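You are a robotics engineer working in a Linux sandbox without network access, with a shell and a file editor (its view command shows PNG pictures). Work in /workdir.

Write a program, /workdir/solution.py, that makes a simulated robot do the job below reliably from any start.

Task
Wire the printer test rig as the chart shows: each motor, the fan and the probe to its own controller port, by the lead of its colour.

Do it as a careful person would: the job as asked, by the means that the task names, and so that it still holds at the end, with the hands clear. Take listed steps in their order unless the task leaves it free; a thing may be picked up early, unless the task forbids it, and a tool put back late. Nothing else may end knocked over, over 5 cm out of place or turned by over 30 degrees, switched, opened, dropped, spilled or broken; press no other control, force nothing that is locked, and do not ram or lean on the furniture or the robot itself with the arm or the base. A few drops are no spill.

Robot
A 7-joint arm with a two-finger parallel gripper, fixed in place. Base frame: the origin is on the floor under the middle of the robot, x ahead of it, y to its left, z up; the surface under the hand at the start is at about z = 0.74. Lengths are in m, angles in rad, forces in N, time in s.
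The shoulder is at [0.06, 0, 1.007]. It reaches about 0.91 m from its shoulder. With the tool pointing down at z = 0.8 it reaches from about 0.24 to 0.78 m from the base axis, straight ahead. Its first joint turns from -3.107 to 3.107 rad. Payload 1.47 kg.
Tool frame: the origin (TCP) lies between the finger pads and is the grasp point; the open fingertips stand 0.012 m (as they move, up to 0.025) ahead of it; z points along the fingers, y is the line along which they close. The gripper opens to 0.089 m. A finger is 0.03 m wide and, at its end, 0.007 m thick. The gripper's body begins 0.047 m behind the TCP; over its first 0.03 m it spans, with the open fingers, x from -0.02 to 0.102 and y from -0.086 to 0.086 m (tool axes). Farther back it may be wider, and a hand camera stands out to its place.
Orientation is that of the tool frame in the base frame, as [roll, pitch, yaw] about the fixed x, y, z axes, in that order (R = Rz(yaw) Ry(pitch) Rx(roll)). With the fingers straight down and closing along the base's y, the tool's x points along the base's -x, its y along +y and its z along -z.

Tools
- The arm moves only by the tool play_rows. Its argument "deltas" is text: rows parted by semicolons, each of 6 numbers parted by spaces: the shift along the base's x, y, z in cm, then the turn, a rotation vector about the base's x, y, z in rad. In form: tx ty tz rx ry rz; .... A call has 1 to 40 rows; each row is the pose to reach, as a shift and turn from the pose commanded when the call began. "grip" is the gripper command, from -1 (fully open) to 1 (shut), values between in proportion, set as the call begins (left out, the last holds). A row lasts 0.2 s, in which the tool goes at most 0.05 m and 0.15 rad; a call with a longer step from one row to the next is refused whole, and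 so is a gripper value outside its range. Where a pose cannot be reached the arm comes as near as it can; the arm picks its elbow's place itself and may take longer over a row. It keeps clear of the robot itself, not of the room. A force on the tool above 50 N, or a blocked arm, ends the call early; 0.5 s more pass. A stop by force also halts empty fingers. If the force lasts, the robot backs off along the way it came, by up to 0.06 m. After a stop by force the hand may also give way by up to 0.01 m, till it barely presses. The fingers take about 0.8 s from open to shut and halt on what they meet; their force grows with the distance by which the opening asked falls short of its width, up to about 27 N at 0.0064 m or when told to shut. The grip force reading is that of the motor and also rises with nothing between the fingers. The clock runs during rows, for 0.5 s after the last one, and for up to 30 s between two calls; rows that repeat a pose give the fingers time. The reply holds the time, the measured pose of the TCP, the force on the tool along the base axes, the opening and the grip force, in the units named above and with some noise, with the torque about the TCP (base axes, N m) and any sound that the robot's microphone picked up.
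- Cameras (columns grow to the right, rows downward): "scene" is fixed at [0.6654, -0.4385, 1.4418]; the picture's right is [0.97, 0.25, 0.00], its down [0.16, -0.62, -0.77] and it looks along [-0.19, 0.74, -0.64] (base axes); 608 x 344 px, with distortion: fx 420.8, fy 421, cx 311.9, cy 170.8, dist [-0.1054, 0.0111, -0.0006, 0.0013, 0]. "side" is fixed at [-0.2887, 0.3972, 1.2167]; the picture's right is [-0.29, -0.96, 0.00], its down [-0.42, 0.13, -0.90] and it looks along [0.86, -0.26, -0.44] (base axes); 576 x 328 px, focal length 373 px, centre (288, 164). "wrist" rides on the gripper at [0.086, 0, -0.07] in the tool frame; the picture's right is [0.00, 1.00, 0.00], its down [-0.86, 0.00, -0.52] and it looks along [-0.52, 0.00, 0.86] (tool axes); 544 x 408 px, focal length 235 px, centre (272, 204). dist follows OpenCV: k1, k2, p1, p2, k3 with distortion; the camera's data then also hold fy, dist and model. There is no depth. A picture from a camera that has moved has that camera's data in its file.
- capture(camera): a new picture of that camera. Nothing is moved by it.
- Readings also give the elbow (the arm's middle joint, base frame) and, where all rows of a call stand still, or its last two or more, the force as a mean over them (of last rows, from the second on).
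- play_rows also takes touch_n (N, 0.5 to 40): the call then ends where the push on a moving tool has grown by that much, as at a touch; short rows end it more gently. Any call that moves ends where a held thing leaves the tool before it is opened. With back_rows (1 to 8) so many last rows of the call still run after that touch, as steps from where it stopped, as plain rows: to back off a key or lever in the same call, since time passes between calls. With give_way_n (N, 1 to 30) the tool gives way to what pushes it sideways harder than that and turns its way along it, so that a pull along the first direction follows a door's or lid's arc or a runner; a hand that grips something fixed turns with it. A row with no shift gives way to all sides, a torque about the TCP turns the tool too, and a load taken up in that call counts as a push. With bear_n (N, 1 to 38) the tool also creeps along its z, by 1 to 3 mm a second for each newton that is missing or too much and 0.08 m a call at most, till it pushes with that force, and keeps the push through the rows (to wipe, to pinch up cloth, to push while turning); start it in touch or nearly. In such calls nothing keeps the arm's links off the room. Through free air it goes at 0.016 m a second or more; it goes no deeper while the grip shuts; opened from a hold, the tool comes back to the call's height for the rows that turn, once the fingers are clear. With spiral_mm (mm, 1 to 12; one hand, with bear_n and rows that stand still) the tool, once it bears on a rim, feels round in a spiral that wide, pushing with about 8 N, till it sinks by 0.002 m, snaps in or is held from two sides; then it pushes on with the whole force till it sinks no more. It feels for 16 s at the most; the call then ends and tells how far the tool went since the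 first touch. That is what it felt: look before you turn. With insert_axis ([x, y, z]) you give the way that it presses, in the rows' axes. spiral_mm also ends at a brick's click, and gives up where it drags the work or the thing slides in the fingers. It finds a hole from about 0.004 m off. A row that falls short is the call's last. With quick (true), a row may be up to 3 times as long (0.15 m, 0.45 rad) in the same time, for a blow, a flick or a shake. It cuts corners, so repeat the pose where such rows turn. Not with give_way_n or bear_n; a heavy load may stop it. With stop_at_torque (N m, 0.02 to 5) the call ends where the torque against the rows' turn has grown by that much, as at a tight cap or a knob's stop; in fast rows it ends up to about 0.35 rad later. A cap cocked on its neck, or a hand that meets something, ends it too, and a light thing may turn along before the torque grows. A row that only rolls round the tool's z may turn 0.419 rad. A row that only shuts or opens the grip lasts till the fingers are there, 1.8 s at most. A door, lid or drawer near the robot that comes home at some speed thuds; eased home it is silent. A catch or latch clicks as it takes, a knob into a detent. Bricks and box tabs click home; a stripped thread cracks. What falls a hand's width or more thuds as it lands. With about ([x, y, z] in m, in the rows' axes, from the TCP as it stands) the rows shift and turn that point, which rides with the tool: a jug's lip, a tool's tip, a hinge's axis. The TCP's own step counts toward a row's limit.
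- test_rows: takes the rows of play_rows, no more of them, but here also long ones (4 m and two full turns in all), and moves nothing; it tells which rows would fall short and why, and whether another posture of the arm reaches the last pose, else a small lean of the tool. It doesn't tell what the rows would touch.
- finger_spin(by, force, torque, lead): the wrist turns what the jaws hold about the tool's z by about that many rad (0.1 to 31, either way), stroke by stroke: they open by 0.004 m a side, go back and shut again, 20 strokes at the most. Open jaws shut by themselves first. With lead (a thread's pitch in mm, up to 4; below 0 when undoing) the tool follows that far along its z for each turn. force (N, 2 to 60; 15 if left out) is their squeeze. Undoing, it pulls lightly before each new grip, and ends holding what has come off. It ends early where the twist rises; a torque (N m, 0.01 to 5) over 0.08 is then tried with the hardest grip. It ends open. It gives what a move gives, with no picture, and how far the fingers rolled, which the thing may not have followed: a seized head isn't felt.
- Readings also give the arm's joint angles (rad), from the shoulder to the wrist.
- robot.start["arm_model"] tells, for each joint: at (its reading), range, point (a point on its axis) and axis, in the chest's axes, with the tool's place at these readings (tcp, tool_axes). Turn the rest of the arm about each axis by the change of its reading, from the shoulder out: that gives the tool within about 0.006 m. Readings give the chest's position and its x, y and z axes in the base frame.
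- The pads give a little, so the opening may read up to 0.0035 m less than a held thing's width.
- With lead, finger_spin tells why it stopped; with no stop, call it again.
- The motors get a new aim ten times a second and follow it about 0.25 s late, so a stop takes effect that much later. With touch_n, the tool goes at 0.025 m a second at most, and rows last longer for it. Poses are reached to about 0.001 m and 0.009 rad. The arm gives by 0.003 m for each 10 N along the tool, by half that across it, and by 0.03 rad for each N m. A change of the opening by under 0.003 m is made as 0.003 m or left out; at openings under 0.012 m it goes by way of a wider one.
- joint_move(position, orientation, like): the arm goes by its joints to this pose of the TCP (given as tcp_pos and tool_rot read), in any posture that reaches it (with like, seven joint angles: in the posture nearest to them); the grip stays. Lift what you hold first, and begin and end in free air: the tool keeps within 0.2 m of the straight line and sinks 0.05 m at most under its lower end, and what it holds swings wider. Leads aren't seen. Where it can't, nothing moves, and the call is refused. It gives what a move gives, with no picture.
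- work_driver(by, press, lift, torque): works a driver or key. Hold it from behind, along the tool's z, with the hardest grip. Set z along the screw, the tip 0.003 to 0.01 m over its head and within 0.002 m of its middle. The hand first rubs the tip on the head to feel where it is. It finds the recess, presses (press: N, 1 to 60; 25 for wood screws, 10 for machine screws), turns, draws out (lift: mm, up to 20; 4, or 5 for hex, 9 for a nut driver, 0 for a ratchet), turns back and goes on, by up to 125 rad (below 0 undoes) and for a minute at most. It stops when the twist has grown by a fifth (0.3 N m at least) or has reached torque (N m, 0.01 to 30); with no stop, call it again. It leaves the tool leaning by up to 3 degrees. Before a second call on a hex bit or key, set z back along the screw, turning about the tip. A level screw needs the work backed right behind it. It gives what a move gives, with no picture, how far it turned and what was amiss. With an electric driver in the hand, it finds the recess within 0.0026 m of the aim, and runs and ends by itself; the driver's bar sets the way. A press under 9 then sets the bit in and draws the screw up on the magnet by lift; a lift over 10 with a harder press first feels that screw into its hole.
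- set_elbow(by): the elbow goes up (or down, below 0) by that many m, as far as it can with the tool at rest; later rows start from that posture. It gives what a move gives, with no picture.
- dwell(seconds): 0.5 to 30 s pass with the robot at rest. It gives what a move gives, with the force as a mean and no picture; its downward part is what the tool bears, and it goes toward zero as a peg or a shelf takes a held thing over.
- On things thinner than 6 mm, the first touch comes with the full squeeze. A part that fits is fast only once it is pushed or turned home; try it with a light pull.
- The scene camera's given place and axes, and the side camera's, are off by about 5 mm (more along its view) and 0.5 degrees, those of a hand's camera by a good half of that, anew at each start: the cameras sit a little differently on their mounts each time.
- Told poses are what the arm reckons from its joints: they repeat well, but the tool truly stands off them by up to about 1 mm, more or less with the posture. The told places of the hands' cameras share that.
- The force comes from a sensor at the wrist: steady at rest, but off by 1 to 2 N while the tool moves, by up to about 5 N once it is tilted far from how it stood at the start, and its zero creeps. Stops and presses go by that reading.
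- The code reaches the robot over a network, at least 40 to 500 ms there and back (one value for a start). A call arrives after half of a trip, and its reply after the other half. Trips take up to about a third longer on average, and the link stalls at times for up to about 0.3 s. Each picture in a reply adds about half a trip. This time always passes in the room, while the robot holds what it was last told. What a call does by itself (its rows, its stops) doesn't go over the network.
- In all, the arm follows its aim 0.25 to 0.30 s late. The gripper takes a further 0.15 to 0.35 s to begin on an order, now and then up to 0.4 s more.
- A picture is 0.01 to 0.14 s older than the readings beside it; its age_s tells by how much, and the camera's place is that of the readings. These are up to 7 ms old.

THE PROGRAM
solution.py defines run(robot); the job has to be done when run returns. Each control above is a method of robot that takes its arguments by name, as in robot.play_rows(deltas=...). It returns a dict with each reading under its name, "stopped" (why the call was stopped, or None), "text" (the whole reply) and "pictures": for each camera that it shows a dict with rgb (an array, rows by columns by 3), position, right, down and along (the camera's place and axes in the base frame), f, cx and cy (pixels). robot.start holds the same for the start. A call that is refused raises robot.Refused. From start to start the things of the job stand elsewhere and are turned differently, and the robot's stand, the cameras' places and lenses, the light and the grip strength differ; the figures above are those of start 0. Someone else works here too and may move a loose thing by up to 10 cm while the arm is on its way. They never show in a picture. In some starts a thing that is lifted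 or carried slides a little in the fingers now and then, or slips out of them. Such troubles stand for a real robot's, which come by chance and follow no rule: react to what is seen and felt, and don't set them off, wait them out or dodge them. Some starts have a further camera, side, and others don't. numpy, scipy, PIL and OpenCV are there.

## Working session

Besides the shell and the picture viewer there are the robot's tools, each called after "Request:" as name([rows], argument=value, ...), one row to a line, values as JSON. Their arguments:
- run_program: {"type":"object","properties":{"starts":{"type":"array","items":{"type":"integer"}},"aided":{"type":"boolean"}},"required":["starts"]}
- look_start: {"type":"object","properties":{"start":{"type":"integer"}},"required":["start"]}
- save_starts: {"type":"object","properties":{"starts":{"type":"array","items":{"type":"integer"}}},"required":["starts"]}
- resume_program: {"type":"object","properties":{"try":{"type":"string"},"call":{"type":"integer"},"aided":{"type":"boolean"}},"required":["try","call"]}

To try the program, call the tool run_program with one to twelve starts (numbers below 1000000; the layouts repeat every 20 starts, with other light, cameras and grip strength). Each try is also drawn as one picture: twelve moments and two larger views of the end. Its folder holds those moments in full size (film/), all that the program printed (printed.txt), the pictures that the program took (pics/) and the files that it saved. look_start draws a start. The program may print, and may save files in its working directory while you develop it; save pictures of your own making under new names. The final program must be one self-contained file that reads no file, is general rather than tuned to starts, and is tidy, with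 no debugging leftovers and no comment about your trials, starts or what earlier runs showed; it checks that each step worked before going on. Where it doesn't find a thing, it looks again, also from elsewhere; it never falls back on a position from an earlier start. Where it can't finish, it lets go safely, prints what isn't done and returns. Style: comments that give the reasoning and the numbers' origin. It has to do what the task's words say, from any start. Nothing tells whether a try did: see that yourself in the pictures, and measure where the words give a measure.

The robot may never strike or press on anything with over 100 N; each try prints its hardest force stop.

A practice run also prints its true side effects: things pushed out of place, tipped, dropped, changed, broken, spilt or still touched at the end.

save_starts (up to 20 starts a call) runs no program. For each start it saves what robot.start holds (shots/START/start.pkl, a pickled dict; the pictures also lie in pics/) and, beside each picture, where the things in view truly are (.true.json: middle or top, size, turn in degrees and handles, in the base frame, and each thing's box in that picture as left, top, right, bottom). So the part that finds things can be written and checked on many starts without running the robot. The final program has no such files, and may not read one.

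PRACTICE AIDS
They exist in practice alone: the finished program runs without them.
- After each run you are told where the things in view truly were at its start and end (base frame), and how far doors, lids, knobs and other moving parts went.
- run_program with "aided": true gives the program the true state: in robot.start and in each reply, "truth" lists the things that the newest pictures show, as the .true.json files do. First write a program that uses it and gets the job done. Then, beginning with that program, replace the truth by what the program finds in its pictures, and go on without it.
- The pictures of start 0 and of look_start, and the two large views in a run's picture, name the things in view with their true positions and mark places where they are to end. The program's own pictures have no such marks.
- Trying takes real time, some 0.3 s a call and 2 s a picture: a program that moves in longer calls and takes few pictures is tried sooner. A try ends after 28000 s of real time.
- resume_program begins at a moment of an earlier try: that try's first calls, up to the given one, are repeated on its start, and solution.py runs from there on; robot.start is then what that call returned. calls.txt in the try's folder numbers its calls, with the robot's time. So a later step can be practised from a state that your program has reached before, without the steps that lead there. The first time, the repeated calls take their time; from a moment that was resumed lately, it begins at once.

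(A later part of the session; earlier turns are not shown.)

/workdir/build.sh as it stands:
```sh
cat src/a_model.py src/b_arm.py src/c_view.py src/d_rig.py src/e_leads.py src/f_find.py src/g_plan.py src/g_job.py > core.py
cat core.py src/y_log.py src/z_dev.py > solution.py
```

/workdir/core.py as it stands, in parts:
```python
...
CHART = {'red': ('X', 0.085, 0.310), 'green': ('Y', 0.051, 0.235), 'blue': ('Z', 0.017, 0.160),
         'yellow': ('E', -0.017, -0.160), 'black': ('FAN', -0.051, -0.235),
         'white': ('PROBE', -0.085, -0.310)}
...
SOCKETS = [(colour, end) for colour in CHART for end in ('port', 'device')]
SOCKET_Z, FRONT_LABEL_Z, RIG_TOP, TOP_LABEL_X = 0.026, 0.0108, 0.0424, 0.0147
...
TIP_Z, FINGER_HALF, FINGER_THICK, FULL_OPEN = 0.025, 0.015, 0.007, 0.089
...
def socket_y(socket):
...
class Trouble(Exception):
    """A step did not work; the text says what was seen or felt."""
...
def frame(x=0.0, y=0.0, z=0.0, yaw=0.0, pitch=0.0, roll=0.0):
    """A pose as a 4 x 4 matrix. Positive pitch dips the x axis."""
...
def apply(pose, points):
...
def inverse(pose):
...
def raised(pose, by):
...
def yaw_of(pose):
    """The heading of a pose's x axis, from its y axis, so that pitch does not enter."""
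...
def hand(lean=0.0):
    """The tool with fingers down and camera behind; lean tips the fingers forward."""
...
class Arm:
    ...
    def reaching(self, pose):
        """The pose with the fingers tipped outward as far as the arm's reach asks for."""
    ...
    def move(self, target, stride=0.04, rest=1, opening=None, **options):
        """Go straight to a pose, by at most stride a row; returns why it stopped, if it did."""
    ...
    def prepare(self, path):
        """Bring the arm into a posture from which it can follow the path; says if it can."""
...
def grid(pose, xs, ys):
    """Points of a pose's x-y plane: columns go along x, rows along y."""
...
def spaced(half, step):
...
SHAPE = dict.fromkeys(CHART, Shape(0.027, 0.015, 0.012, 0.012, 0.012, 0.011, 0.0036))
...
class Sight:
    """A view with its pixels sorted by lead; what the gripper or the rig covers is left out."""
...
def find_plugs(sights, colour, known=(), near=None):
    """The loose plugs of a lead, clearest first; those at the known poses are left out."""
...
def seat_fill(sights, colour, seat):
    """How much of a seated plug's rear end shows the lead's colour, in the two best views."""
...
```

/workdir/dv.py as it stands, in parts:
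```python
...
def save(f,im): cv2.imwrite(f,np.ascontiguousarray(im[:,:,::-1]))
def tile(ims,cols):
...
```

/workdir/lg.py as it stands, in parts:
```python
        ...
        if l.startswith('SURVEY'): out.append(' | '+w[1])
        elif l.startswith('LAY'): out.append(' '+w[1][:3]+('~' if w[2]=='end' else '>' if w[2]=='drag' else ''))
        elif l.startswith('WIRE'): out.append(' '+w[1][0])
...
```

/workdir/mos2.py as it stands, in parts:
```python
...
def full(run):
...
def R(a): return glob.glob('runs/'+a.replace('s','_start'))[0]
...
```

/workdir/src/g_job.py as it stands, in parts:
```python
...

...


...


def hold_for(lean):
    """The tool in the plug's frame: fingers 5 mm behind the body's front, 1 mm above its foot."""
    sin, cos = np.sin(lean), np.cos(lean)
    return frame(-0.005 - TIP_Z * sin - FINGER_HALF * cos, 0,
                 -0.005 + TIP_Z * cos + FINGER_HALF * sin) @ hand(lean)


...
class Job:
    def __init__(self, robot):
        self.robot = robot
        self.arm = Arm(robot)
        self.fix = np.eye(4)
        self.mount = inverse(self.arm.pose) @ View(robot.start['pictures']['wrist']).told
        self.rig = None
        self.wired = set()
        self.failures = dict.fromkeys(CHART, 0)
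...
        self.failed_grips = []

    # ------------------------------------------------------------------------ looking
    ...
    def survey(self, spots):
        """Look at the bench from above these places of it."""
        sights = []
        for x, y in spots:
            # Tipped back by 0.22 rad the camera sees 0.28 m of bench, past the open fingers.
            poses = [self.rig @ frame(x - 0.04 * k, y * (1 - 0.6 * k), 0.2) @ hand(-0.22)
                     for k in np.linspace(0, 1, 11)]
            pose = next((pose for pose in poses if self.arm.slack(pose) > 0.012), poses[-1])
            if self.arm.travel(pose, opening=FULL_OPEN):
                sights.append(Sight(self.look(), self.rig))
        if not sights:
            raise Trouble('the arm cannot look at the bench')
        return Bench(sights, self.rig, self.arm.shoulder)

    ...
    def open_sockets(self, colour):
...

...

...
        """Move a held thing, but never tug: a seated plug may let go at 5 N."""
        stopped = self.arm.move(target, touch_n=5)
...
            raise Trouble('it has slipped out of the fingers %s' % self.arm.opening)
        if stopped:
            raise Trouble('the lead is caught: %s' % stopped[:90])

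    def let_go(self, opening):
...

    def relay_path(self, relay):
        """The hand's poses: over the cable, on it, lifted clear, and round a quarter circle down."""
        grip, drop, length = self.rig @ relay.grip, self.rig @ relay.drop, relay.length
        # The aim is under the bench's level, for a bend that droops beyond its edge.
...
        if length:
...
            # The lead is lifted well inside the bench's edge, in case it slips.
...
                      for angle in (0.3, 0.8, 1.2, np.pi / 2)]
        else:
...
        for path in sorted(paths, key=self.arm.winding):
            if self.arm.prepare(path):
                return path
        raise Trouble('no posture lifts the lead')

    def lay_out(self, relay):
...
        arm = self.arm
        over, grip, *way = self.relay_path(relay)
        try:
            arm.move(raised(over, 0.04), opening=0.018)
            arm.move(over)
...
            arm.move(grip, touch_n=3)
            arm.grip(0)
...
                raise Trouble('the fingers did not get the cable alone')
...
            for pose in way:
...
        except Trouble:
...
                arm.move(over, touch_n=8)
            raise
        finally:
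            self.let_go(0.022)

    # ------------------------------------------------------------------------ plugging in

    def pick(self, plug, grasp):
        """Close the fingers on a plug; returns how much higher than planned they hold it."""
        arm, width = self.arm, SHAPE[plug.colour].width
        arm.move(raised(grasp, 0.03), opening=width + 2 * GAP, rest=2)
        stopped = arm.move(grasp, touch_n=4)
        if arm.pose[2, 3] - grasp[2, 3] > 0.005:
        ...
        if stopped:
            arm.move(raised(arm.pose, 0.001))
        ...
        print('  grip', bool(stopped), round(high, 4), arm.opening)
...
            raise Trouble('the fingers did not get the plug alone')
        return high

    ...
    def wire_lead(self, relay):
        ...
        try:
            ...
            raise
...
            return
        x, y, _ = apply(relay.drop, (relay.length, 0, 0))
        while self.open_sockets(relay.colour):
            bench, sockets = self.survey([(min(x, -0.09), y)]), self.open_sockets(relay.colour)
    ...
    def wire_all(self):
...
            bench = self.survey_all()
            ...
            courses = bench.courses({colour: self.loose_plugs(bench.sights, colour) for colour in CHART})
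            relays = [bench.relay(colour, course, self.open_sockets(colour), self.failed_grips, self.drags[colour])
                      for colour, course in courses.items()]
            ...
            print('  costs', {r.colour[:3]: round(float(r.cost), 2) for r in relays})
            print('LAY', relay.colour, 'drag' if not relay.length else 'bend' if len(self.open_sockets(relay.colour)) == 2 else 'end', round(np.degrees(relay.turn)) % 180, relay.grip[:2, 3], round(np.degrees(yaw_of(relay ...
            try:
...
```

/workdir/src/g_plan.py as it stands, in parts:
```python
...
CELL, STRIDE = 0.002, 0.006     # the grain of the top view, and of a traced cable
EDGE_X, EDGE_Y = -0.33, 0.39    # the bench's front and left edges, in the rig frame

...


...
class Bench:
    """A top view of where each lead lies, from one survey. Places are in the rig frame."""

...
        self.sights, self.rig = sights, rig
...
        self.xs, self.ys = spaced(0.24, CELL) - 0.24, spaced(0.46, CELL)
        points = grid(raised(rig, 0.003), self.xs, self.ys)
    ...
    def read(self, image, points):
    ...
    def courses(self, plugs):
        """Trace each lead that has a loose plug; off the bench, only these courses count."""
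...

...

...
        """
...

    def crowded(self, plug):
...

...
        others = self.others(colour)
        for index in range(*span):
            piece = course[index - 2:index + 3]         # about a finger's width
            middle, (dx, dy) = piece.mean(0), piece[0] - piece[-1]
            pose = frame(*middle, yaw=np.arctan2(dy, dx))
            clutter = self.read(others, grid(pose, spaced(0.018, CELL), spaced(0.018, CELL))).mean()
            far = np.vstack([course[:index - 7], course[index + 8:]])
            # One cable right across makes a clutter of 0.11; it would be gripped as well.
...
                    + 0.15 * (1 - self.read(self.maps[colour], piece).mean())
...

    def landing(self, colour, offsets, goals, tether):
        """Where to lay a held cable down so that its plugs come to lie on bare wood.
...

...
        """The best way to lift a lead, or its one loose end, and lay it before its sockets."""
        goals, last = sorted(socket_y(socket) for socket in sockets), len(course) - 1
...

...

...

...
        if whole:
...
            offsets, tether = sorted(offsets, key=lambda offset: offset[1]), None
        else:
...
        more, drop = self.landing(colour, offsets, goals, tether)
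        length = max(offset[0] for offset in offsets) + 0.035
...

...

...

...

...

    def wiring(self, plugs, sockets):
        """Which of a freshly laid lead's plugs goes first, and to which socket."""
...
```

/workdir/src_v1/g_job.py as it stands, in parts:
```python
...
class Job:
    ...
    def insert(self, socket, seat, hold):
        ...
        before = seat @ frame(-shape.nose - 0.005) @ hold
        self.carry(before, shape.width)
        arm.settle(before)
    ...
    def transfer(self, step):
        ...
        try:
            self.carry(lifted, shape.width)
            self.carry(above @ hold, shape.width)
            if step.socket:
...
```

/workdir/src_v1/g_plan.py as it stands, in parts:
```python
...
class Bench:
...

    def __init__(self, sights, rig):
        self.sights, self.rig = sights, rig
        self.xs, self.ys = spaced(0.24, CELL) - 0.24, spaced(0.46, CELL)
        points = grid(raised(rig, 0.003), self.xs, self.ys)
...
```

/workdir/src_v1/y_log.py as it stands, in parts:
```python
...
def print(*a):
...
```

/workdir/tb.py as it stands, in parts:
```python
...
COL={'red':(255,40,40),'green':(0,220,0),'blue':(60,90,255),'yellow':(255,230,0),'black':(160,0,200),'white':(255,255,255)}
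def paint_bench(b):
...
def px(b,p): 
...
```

View /workdir/v/a.png

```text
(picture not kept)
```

```bash
cd /workdir && python3 - <<'E'
def sub(f,a,b):
    s=open(f).read(); assert a in s,(f,a); open(f,'w').write(s.replace(a,b))
s=open('src/g_plan.py').read()
a=s.index('    def cable_grip('); b=s.index('    def landing(')
s=s[:a]+'''    def cable_grips(self, colour, course, span, avoid):
        """The places at which the fingers could take a cable, within a span of its course."""
        others = self.others(colour)
        for index in range(*span):
            piece = course[index - 2:index + 3]         # about a finger's width
            middle, (dx, dy) = piece.mean(0), piece[0] - piece[-1]
            pose = frame(*middle, yaw=np.arctan2(dy, dx))
            clutter = self.read(others, grid(pose, spaced(0.018, CELL), spaced(0.018, CELL))).mean()
            far = np.vstack([course[:index - 7], course[index + 8:]])
            # One cable right across makes a clutter of 0.11; it would be gripped as well.
            cost = (3 * clutter + 0.3 * (np.linalg.norm(far - middle, axis=1).min() < 0.022)
                    + 0.15 * (1 - self.read(self.maps[colour], piece).mean())
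                    + 0.1 * sum(np.linalg.norm(middle - spot) < 0.02 for spot in avoid))
            yield Grip(cost, index, middle, yaw_of(pose))

'''+s[b:]
a=s.index('    def relay('); b=s.index('    def wiring(')
s=s[:a]+'''    def lift(self, colour, course, sockets, avoid):
        """The best way to lift a lead, or its one loose end, and lay it before its sockets."""
        goals, last = sorted(socket_y(socket) for socket in sockets), len(course) - 1
        whole = len(sockets) == 2
        ends = course[[0, last]] if whole else course[:1]

        def facing(grip):
            dx, dy = ends.mean(0) - grip.middle
            return np.arctan2(dy, dx)

        def cost(grip):
            # A lead keeps its shape. Held anywhere but at the tip of its U it lands twisted.
            skew = abs(np.cos(grip.yaw - facing(grip))) if whole else 0.0
            return (grip.cost + STRIDE * abs(grip.index - (last / 2 if whole else 12))
                    + 0.7 * max(skew - 0.4, 0) + 12 * self.beyond_reach(grip.middle))

        grip = min(self.cable_grips(colour, course, (22, last - 21) if whole else (10, 30), avoid), key=cost)
        pose = frame(*grip.middle, yaw=facing(grip))
        if whole:
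            # Laid down, the U is 84 mm wide, and its bend takes up 33 mm of each strand.
            side = 0.042 * np.sign((ends[0] - ends[1]) @ pose[:2, 1])
            offsets = [(STRIDE * grip.index - 0.046, side), (STRIDE * (last - grip.index) - 0.046, -side)]
            offsets, tether = sorted(offsets, key=lambda offset: offset[1]), None
        else:
            offsets = [(STRIDE * grip.index - 0.018, 0.0)]
            tether = sum(CHART[colour][1:]) - goals[0], STRIDE * (last - grip.index) - 0.09
        more, drop = self.landing(colour, offsets, goals, tether)
        length = max(offset[0] for offset in offsets) + 0.035
        return cost(grip), Relay(more, colour, pose, drop, grip.yaw - facing(grip), length)

    def drag(self, colour, course, avoid):
        """The best way to drag a lead till the tip of its U lies free and within reach."""
        last = len(course) - 1
        tip = course[last // 2 - 3:last // 2 + 4].mean(0)

        def cost(grip):
            return grip.cost + 0.4 * STRIDE * abs(grip.index - last / 2) + 2 * self.beyond_reach(grip.middle)

        grip = min(self.cable_grips(colour, course, (10, last - 9), avoid), key=cost)
        shifts = np.stack(np.meshgrid(*[spaced(0.14, 0.01)] * 2), -1).reshape(-1, 2)
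        ends = course[[0, last], 0][:, None] + shifts[:, 0]
        # The tip lags behind the fingers, so it is given 0.04 m to spare all round.
        costs = (0.3 * abs(np.linalg.norm(shifts, axis=1) - 0.07)
                 + 3 * self.read(cv2.blur(self.others(colour), (40, 40)), tip + shifts)
                 + 5 * self.beyond_reach(tip + shifts, 0.04) + 5 * self.beyond_reach(grip.middle + shifts)
                 + 5 * np.maximum(EDGE_X - 0.03 - tip[0] - shifts[:, 0], 0)
                 + 5 * np.maximum(abs(tip[1] + shifts[:, 1]) - 0.34, 0)
                 + 5 * np.maximum(ends.max(0) + 0.02, 0) + 5 * np.maximum(EDGE_X + 0.1 - ends.min(0), 0))
        drop = frame(*(grip.middle + shifts[costs.argmin()]), yaw=grip.yaw)
        return cost(grip), Relay(0.0, colour, frame(*grip.middle, yaw=grip.yaw), drop, 0.0, 0.0)

    def relay(self, colour, course, sockets, avoid, drags):
        """What to do next with a lead, and what that counts for against the other leads."""
        cost, relay = self.lift(colour, course, sockets, avoid)
        if len(sockets) == 2:
            drag_cost, drag = self.drag(colour, course, avoid)
            # A drag is an extra step, and the less promising the more often it has been tried.
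            if drag_cost + 0.16 + 0.12 * drags < cost:
                cost, relay = drag_cost + 0.16, drag
            # A tip that lies where the wired leads will hang is best taken before they do.
            cost -= 1.5 * max(course[len(course) // 2, 0] + 0.25, 0)
        # A lead that lies over this one is likely to be dragged along.
        covered = STRIDE * self.read(self.others(colour), course).sum()
        return relay._replace(cost=relay.cost + cost + 3 * covered + 0.4 * (len(sockets) == 2))

'''+s[b:]
open('src/g_plan.py','w').write(s)
sub('src/g_plan.py','''# A way to lay a lead afresh. grip and drop are frames on the bench, with x the way that the
# cable runs out from the fingers; bent says that it is held by its bend, both ends hanging.
Relay = namedtuple('Relay', 'cost colour grip drop length bent')
''','''# Costs are in m: what a thing counts for against so much of a detour.
Grip = namedtuple('Grip', 'cost index middle yaw')
# A way to move a lead by its cable. grip and drop are frames on the bench with x toward the
# plugs; the cable runs through the fingers at the angle turn to that. length is how much of
# the lead hangs from the fingers, 0 if it is only dragged.
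Relay = namedtuple('Relay', 'cost colour grip drop turn length')
''')
sub('src/g_plan.py','''    def beyond_reach(self, points):
        """How far points lie outside the ring that the hand reaches pointing down (as told)."""
        radius = np.linalg.norm(points @ self.rig[:2, :2].T + self.rig[:2, 3], axis=-1)
        return np.maximum(np.maximum(0.25 - radius, radius - 0.76), 0)
''','''    def beyond_reach(self, points, margin=0.0):
        """How far points lie outside the ring that the hand reaches pointing down.

        Told is 0.24 to 0.78 m from the base's axis, which is 0.06 m behind the shoulder.
        """
        radius = np.linalg.norm(points - self.shoulder, axis=-1)
        return np.maximum(np.maximum(0.19 - radius, radius - 0.71) + margin, 0)
''')
sub('src/g_plan.py','''    def __init__(self, sights, rig):
        self.sights, self.rig = sights, rig
''','''    def __init__(self, sights, rig, shoulder):
        self.sights, self.rig = sights, rig
        self.shoulder = apply(inverse(rig), shoulder)[:2]
''')
J='src/g_job.py'
sub(J,'Bench(sights, self.rig)','Bench(sights, self.rig, self.arm.shoulder)')
sub(J,'''        self.failed_grips = []
''','''        self.drags = dict.fromkeys(CHART, 0)
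        self.failed_grips = []
''')
s=open(J).read()
a=s.index('    def relay_path('); b=s.index('    # ------------------------------------------------------------------------ plugging in')
s=s[:a]+'''    def relay_path(self, relay):
        """The hand's poses: over the cable, on it, lifted clear, and round a quarter circle down."""
        grip, drop, length = self.rig @ relay.grip, self.rig @ relay.drop, relay.length
        # The aim is under the bench's level, for a bend that droops beyond its edge.
        spots = [raised(grip, 0.03), raised(grip, -0.007)]
        if length:
            top = length + 0.07     # the plugs then hang 0.05 m over the bench
            # The lead is lifted well inside the bench's edge, in case it slips.
            inward = frame(max(EDGE_X + 0.09 - relay.grip[0, 3], 0), 0, top)
            spots += [self.rig @ inward @ relay.grip, drop @ frame(length, 0, top)]
            spots += [drop @ frame(length * (1 - np.sin(angle)), 0, 0.01 + length * np.cos(angle))
                      for angle in (0.3, 0.8, 1.2, np.pi / 2)]
        else:
            spots += [raised(grip, 0.015), raised(drop, 0.015)]
        paths = [[self.arm.reaching(spot @ frame(z=TIP_Z, yaw=relay.turn + flip) @ hand())
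                  for spot in spots] for flip in (0, np.pi)]
        for path in sorted(paths, key=self.arm.winding):
            if self.arm.prepare(path):
                return path
        raise Trouble('no posture lifts the lead')

    def lay_out(self, relay):
        """Take a lead by its cable out from among the others, and lay it on top of them."""
        arm = self.arm
        over, grip, *way = self.relay_path(relay)
        try:
            arm.move(raised(over, 0.04), opening=0.018)
            arm.move(over)
            # The fingers stay on the bench as they shut: the cable's middle is only 2 mm up.
            arm.move(grip, touch_n=3)
            arm.grip(0)
            print('  cable', round(arm.pose[2, 3] - grip[2, 3] - 0.007, 4), arm.opening, arm.force)
            if not self.holds(CABLE_HELD):
                raise Trouble('the fingers did not get the cable alone')
            arm.move(raised(arm.pose, 0.006))
            for pose in way:
                self.carry(pose, CABLE_HELD)
            print('  laid', arm.opening)
        except Trouble:
            if self.holds(CABLE_HELD):
                arm.move(over, touch_n=8)
            raise
        finally:
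            self.let_go(0.022)

'''+s[b:]
open(J,'w').write(s)
sub(J,'''    def holds(self, width):
        # The pads give, so a thing reads up to 2 mm thinner; a second cable would add 3 mm.
        return abs(self.arm.opening - width) < 0.002

    def carry(self, target, width):''','''    def holds(self, openings):
        return openings[0] < self.arm.opening < openings[1]

    def carry(self, target, openings):''')
sub(J,"        if not self.holds(width):\n            raise Trouble('it has slipped","        if not self.holds(openings):\n            raise Trouble('it has slipped")
sub(J,"        if not self.holds(width):\n            raise Trouble('the fingers did not get the plug","        if not self.holds(plug_held(SHAPE[plug.colour])):\n            raise Trouble('the fingers did not get the plug")
s=open(J).read()
for x in ('self.carry(before, shape.width)','self.carry(lifted, shape.width)','self.carry(above @ hold, shape.width)','self.holds(shape.width)'):
    assert x in s; s=s.replace(x,x.replace('shape.width','plug_held(shape)'))
open(J,'w').write(s)
sub(J,'''def hold_for(lean):''','''# What the opening reads with one cable between the pads, which give; with two it is more.
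CABLE_HELD = 0.0003, 0.005


def plug_held(shape):
    """What the opening reads with just a plug between the pads; a cable would add 3 mm."""
    return shape.width - 0.002, shape.width + 0.002


def hold_for(lean):''')
sub(J,'''        x, y, _ = apply(relay.drop, (relay.length, 0, 0))
''','''        if not relay.length:
            self.drags[relay.colour] += 1
            return
        x, y, _ = apply(relay.drop, (relay.length, 0, 0))
''')
sub(J,"self.open_sockets(colour), self.failed_grips)","self.open_sockets(colour), self.failed_grips, self.drags[colour])")
sub(J," + 0.4 * relay.bent)",")")
sub(J,"'bend' if relay.bent else 'end'","'drag' if not relay.length else 'bend' if len(self.open_sockets(relay.colour)) == 2 else 'end', round(np.degrees(relay.turn)) % 180")
sub(J,"for count in range(20):","for count in range(24):")
sub('lg.py',"('~' if w[2]=='end' else '')","('~' if w[2]=='end' else '>' if w[2]=='drag' else '')")
E
sh build.sh
cat > tc.py <<'E'
# tc.py run:idx,... : planner on saved surveys (nothing wired assumed unless seen)
from tb import *
from mos2 import full,R,mosaic2
def show(V,rig):
    S=[Sight(v,rig) for v in V]; b=Bench(S,rig,np.array([0.06,0,1.0]))
    seat=lambda s:rig@frame(0,socket_y(s),SOCKET_Z)
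    wired=[s for s in SOCKETS if seat_fill(S,s[0],seat(s))>0.6]
    P={c:find_plugs(S,c,[seat(s) for s in wired if s[0]==c])[:2-sum(s[0]==c for s in wired)] for c in CHART}
    C=b.courses(P); im=paint_bench(b)
    for c,course in C.items():
        r=b.relay(c,course,[s for s in SOCKETS if s[0]==c and s not in wired],[],0)
        cv2.polylines(im,[px(b,course)],False,(0,200,200),1)
        cv2.polylines(im,[px(b,apply(r.grip@frame(yaw=r.turn),[(-.015,.016,0),(.015,.016,0),(.015,-.016,0),(-.015,-.016,0)]))],True,COL[c],1)
        if r.length: cv2.polylines(im,[px(b,apply(r.drop,[(r.length-.035,.042,0),(0,.02,0),(0,-.02,0),(r.length-.035,-.042,0)]))],False,COL[c],1)
        else: cv2.arrowedLine(im,tuple(map(int,px(b,r.grip[:2,3]))),tuple(map(int,px(b,r.drop[:2,3]))),COL[c],2)
        print(c[:3]+('>' if not r.length else ''),'%.2f'%r.cost,end='; ')
    print(); return im
if __name__=='__main__':
    ims=[]
    for a in sys.argv[1:]:
        run,sel=a.split(':'); rig,S=full(R(run))
        for i in sel.split(','): ims.append(show(S[int(i)],rig))
    save('v/a.png',tile(ims,2))
E
python3 tc.py 012s42:0,7 012s47:0,5 012s49:0,2
```

```text
red 0.54; gre 0.44; blu 0.42; yel 0.29; bla> 0.61; whi 0.40; 
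yel 0.34; bla> 0.62; 
red 0.45; gre> 0.62; blu 0.58; yel 0.56; bla 0.42; whi> 0.67; 
blu 0.50; yel 0.45; bla 0.41; whi 0.97; 
red 0.42; gre 0.47; blu 0.47; yel 0.54; bla 0.53; whi 0.44; 
red 0.41; gre 0.48; blu 0.42; yel> 1.28; bla 0.52; whi 0.46; 
```

View /workdir/v/a.png

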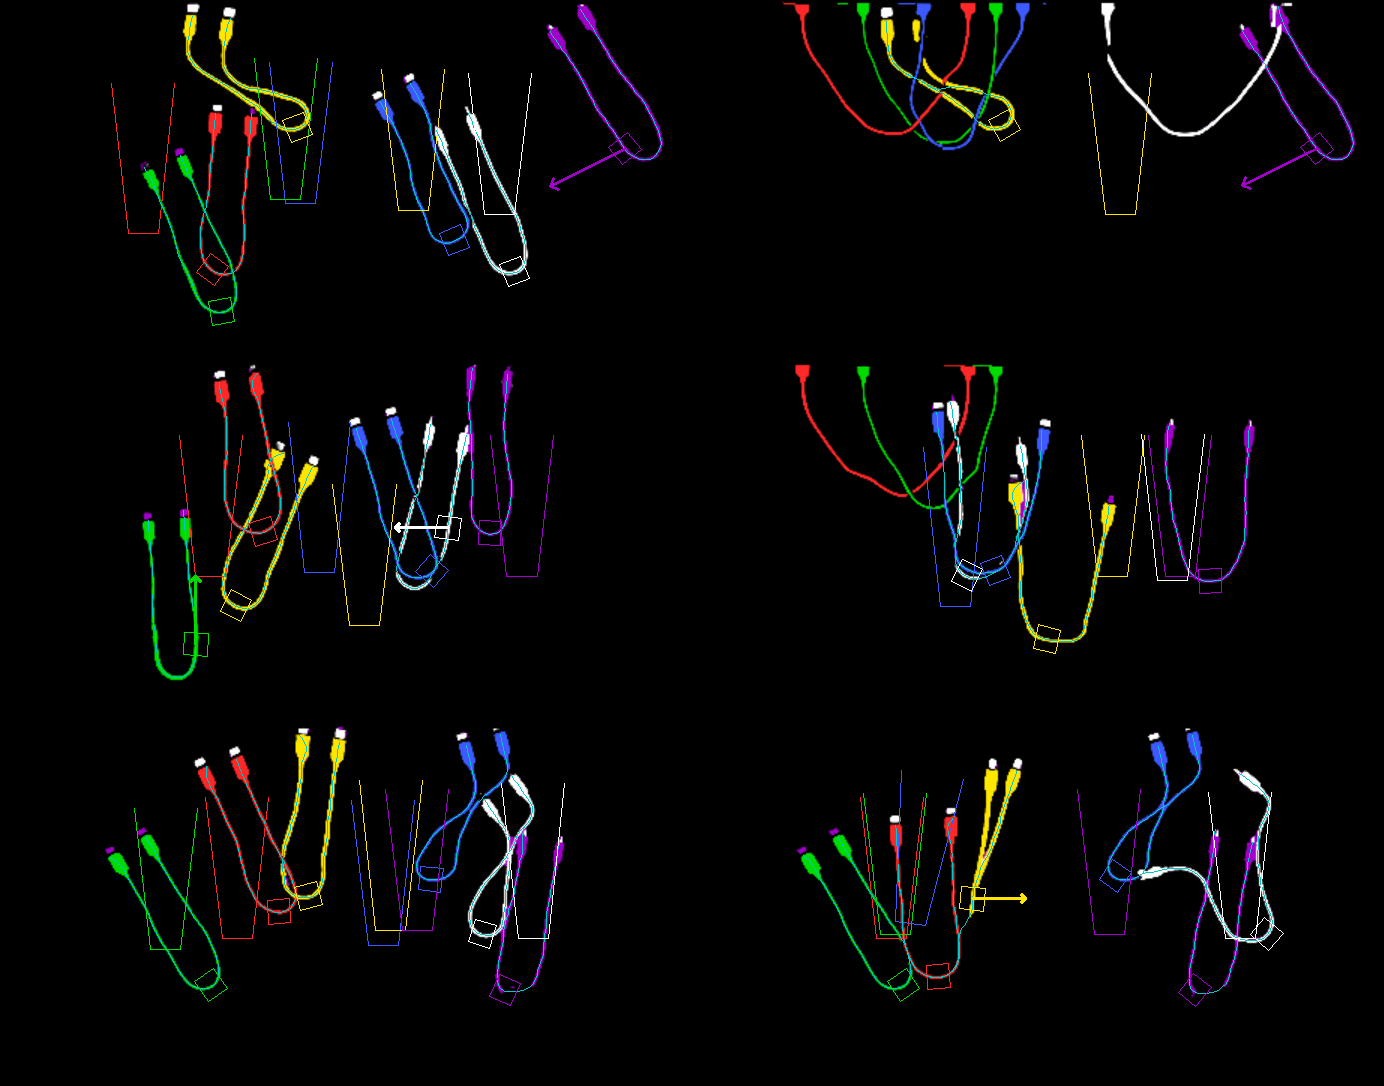

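```bash
cd /workdir && ls && wc -l src/* && cat build.sh && cat src/a_model.py src/b_arm.py
```

```text
ba0.py
build.sh
core.py
dv.py
exp1.py
exp2.py
geo.py
kin0.py
lg.py
lib0.py
loc0.py
mont.py
mos.py
mos2.py
notes.py
pics
pk.py
rigs.pkl
runs
sc.py
shots
solution.py
src
src_v1
start0
t1.py
t10.py
t11.py
t2.py
t3.py
t4.py
t4b.py
t5.py
t6.py
t7.py
t8.py
t9.py
tb.py
tc.py
v
   84 src/a_model.py
  148 src/b_arm.py
   85 src/c_view.py
  147 src/d_rig.py
  116 src/e_leads.py
  118 src/f_find.py
  378 src/g_job.py
   66 src/g_job0.py
  222 src/g_plan.py
    4 src/y_log.py
   21 src/z_collect.py
   14 src/z_dev.py
 1403 total
cat src/a_model.py src/b_arm.py src/c_view.py src/d_rig.py src/e_leads.py src/f_find.py src/g_plan.py src/g_job.py > core.py
cat core.py src/y_log.py src/z_dev.py > solution.py
"""Wire the printer test rig: six leads, each from its device to its controller port."""
from collections import namedtuple
from itertools import permutations

import cv2
import numpy as np
from scipy.optimize import least_squares
from scipy.spatial.transform import Rotation

# ---------------------------------------------------------------------------- the things
# Lengths are in m. Those of the rig and the plugs are measured in rectified close-ups.
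# Rig frame: origin on the bench under the middle of the controller's front, x into the
# sockets, y to the left, z up. All seven fronts lie in the plane x = 0.

# The chart, line by line: lead -> (name, y of its controller port, y of its device).
CHART = {'red': ('X', 0.085, 0.310), 'green': ('Y', 0.051, 0.235), 'blue': ('Z', 0.017, 0.160),
         'yellow': ('E', -0.017, -0.160), 'black': ('FAN', -0.051, -0.235),
         'white': ('PROBE', -0.085, -0.310)}
# How the labels' colour bars look (sRGB); matching is blind to gain and offset.
BAR = {'red': (175, 35, 35), 'green': (45, 135, 65), 'blue': (45, 75, 175),
       'yellow': (215, 175, 40), 'black': (35, 35, 35), 'white': (225, 225, 220)}
ROUND_HOLE = {'black': 0.0061, 'white': 0.0041}     # diameters; the others are oblong
SOCKETS = [(colour, end) for colour in CHART for end in ('port', 'device')]
SOCKET_Z, FRONT_LABEL_Z, RIG_TOP, TOP_LABEL_X = 0.026, 0.0108, 0.0424, 0.0147
BENCH_Z = 0.74                                      # as told; refined by sight and touch

# Tool frame: where the nearly shut fingers end, and how wide and thick they are there.
TIP_Z, FINGER_HALF, FINGER_THICK, FULL_OPEN = 0.025, 0.015, 0.007, 0.089
GAP = 0.0035            # between each open finger and the plug


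def socket_y(socket):
    colour, end = socket
    return CHART[colour][1 if end == 'port' else 2]


class Trouble(Exception):
    """A step did not work; the text says what was seen or felt."""


# ---------------------------------------------------------------------------- geometry

def frame(x=0.0, y=0.0, z=0.0, yaw=0.0, pitch=0.0, roll=0.0):
    """A pose as a 4 x 4 matrix. Positive pitch dips the x axis."""
    pose = np.eye(4)
    pose[:3, :3] = Rotation.from_euler('xyz', [roll, pitch, yaw]).as_matrix()
    pose[:3, 3] = x, y, z
    return pose


def apply(pose, points):
    return np.asarray(points, float) @ pose[:3, :3].T + pose[:3, 3]


def inverse(pose):
    return np.linalg.inv(pose)


def raised(pose, by):
    return frame(z=by) @ pose


def wrap(angle):
    return (angle + np.pi) % (2 * np.pi) - np.pi


def yaw_of(pose):
    """The heading of a pose's x axis, from its y axis, so that pitch does not enter."""
    return np.arctan2(-pose[0, 1], pose[1, 1])


def turn_between(a, b):
    return Rotation.from_matrix(b[:3, :3] @ a[:3, :3].T).as_rotvec()


def hand(lean=0.0):
    """The tool with fingers down and camera behind; lean tips the fingers forward."""
    return frame(pitch=np.pi - lean)


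def corners(xs, ys, zs):
    return np.array([(x, y, z) for x in xs for y in ys for z in zs], float)


# ---------------------------------------------------------------------------- the arm

class Arm:
    """Moves by poses in the base frame and keeps the latest readings."""

    def __init__(self, robot):
        self.robot = robot
        self.state = robot.start
        self.clicks = 0
        model = robot.start['arm_model']
        joints = np.array(model['point'])
        self.shoulder = joints[1] + robot.start['chest position']
        # Joint 6 lies wrist_back behind the TCP and wrist_side off the tool's axis.
        along = np.array(model['tool_axes'][2])
        to_wrist = joints[5] - model['tcp']
        self.wrist_back = -to_wrist @ along
        self.wrist_side = np.linalg.norm(to_wrist + self.wrist_back * along)
        self.stretch = (np.linalg.norm(joints[3] - joints[1])
                        + np.linalg.norm(joints[5] - joints[3]))
        self.park_spot = self.pose[:3, 3].copy()

    @property
    def pose(self):
        roll, pitch, yaw = self.state['tool_rot']
        return frame(*self.state['tcp_pos'], yaw, pitch, roll)

    @property
    def opening(self):
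        return self.state['gripper_width']

    @property
    def force(self):
        return np.array(self.state['wrist_force'], float)

    def slack(self, pose):
        """How much farther out the wrist could go at this pose of the tool."""
        along = pose[:3, 2]
        wrist = pose[:3, 3] - self.wrist_back * along - self.shoulder
        ahead = wrist @ along
        aside = np.linalg.norm(wrist - ahead * along) - self.wrist_side
        return self.stretch - np.hypot(ahead, aside)

    def twist(self, pose):
        """The hand's heading against the direction in which the arm reaches out."""
        x, y = pose[:2, 3] - self.shoulder[:2]
        return wrap(yaw_of(pose) - np.arctan2(y, x))

    def winding(self, path):
        """How far joint 7 gets from the middle of its range along a path; its limit is near pi."""
        turns = np.unwrap([wrap(self.twist(pose) - np.pi) for pose in path])
        return abs(turns - 2 * np.pi * np.round(turns.mean() / (2 * np.pi))).max()

    def reaching(self, pose):
        """The pose with the fingers tipped outward as far as the arm's reach asks for."""
        x, y = pose[:2, 3] - self.shoulder[:2]
        outward = frame(*pose[:3, 3], np.arctan2(y, x))
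        for lean in np.arange(0, 0.6, 0.04):
            tipped = outward @ frame(pitch=-lean) @ inverse(outward) @ pose
            if self.slack(tipped) > 0.012:
                break
        return tipped

    def _row(self, target, share=1.0):
        here = self.pose
        row = np.r_[100 * (target[:3, 3] - here[:3, 3]), turn_between(here, target)] * share
        return ' '.join('%.5f' % value for value in row)

    def move(self, target, stride=0.04, rest=1, opening=None, **options):
        """Go straight to a pose, by at most stride a row; returns why it stopped, if it did."""
        here = self.pose
        steps = max(np.linalg.norm(target[:3, 3] - here[:3, 3]) / stride,
                    np.linalg.norm(turn_between(here, target)) / 0.12)
        steps = int(np.clip(np.ceil(steps), 1, 40 - rest))
        rows = [self._row(target, min(1.0, k / steps)) for k in range(1, steps + rest + 1)]
        if opening is not None:
            options['grip'] = float(np.clip(1 - 2 * opening / FULL_OPEN, -1, 1))
        return self._play(rows, **options)

    def nudge(self, shift):
        """Shift the arm's aim; under load that is not where the tool is."""
        return self._play(['%.5f %.5f %.5f 0 0 0' % tuple(100 * shift)] * 2)

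    def _play(self, rows, **options):
        self.state = self.robot.play_rows(deltas='; '.join(rows), **options)
        self.clicks += 'snap' in str(self.state.get('heard'))
        return self.state['stopped']

    def grip(self, opening):
        """Set the fingers; five rows cover their delay and their travel."""
        self.move(self.pose, rest=4, opening=opening)

    def settle(self, target, within=0.0003):
        """A move ends up to 1 mm off its aim, so make up for what the readings show."""
        for _ in range(3):
            if np.linalg.norm(target[:3, 3] - self.pose[:3, 3]) < within:
                break
            self.move(target)

    def can_follow(self, path):
        reply = self.robot.test_rows(deltas='; '.join(self._row(pose) for pose in path))
        return 'would fall short' not in reply

    def change_posture(self, side):
        """Take a plain posture, elbow up, from which the hand turns left (1) or right (-1).

        Joint 7 meets its two limits just where the hand points away from the shoulder, so
        to get from one side of that heading to the other it has to go the long way round.
        """
        x, y = self.park_spot[:2] - self.shoulder[:2]
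        bearing = np.arctan2(y, x)
        # 0.36 m out and 0.33 m up: joint_move's 0.2 m of play stays short of the chart.
        spot = apply(frame(*self.shoulder[:2], BENCH_Z + 0.33, bearing), (0.36, 0, 0))
        wound = np.sign(self.state['joint angles'][6])
        self.move(raised(self.pose, 0.06))
        self.move(frame(*spot, bearing + wound * max(abs(self.twist(self.pose)), 1.0)) @ hand())
        try:
            self.state = self.robot.joint_move(
                position=[float(value) for value in spot],
                orientation=[np.pi, 0.0, float(wrap(bearing + side + np.pi))],
                like=[float(bearing), -0.3, 0.0, 2.0, 0.0, 1.45, side * (np.pi - 1.0)])
        except self.robot.Refused:
            for twist in (wound * 2.4, side * 2.4, side * 1.0):
                self.move(frame(*spot, bearing + twist) @ hand())

    def prepare(self, path):
        """Bring the arm into a posture from which it can follow the path; says if it can."""
        if min(self.slack(pose) for pose in path) < 0:
            return False
        if self.can_follow(path):
            return True
        twists = [self.twist(pose) for pose in path]
        side = 1 if min(twists) + max(twists) > 0 else -1
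        for attempt in (side, -side):
            self.change_posture(attempt)
            if self.can_follow(path):
                return True
        return False

    def travel(self, target, **options):
        """Go to a pose in free air, in whichever posture reaches it; says if it got there."""
        if not self.prepare([target]):
            return False
        stopped = self.move(target, **options)
        if stopped:
            raise Trouble('stopped in free air: %s' % stopped)
        return True
```

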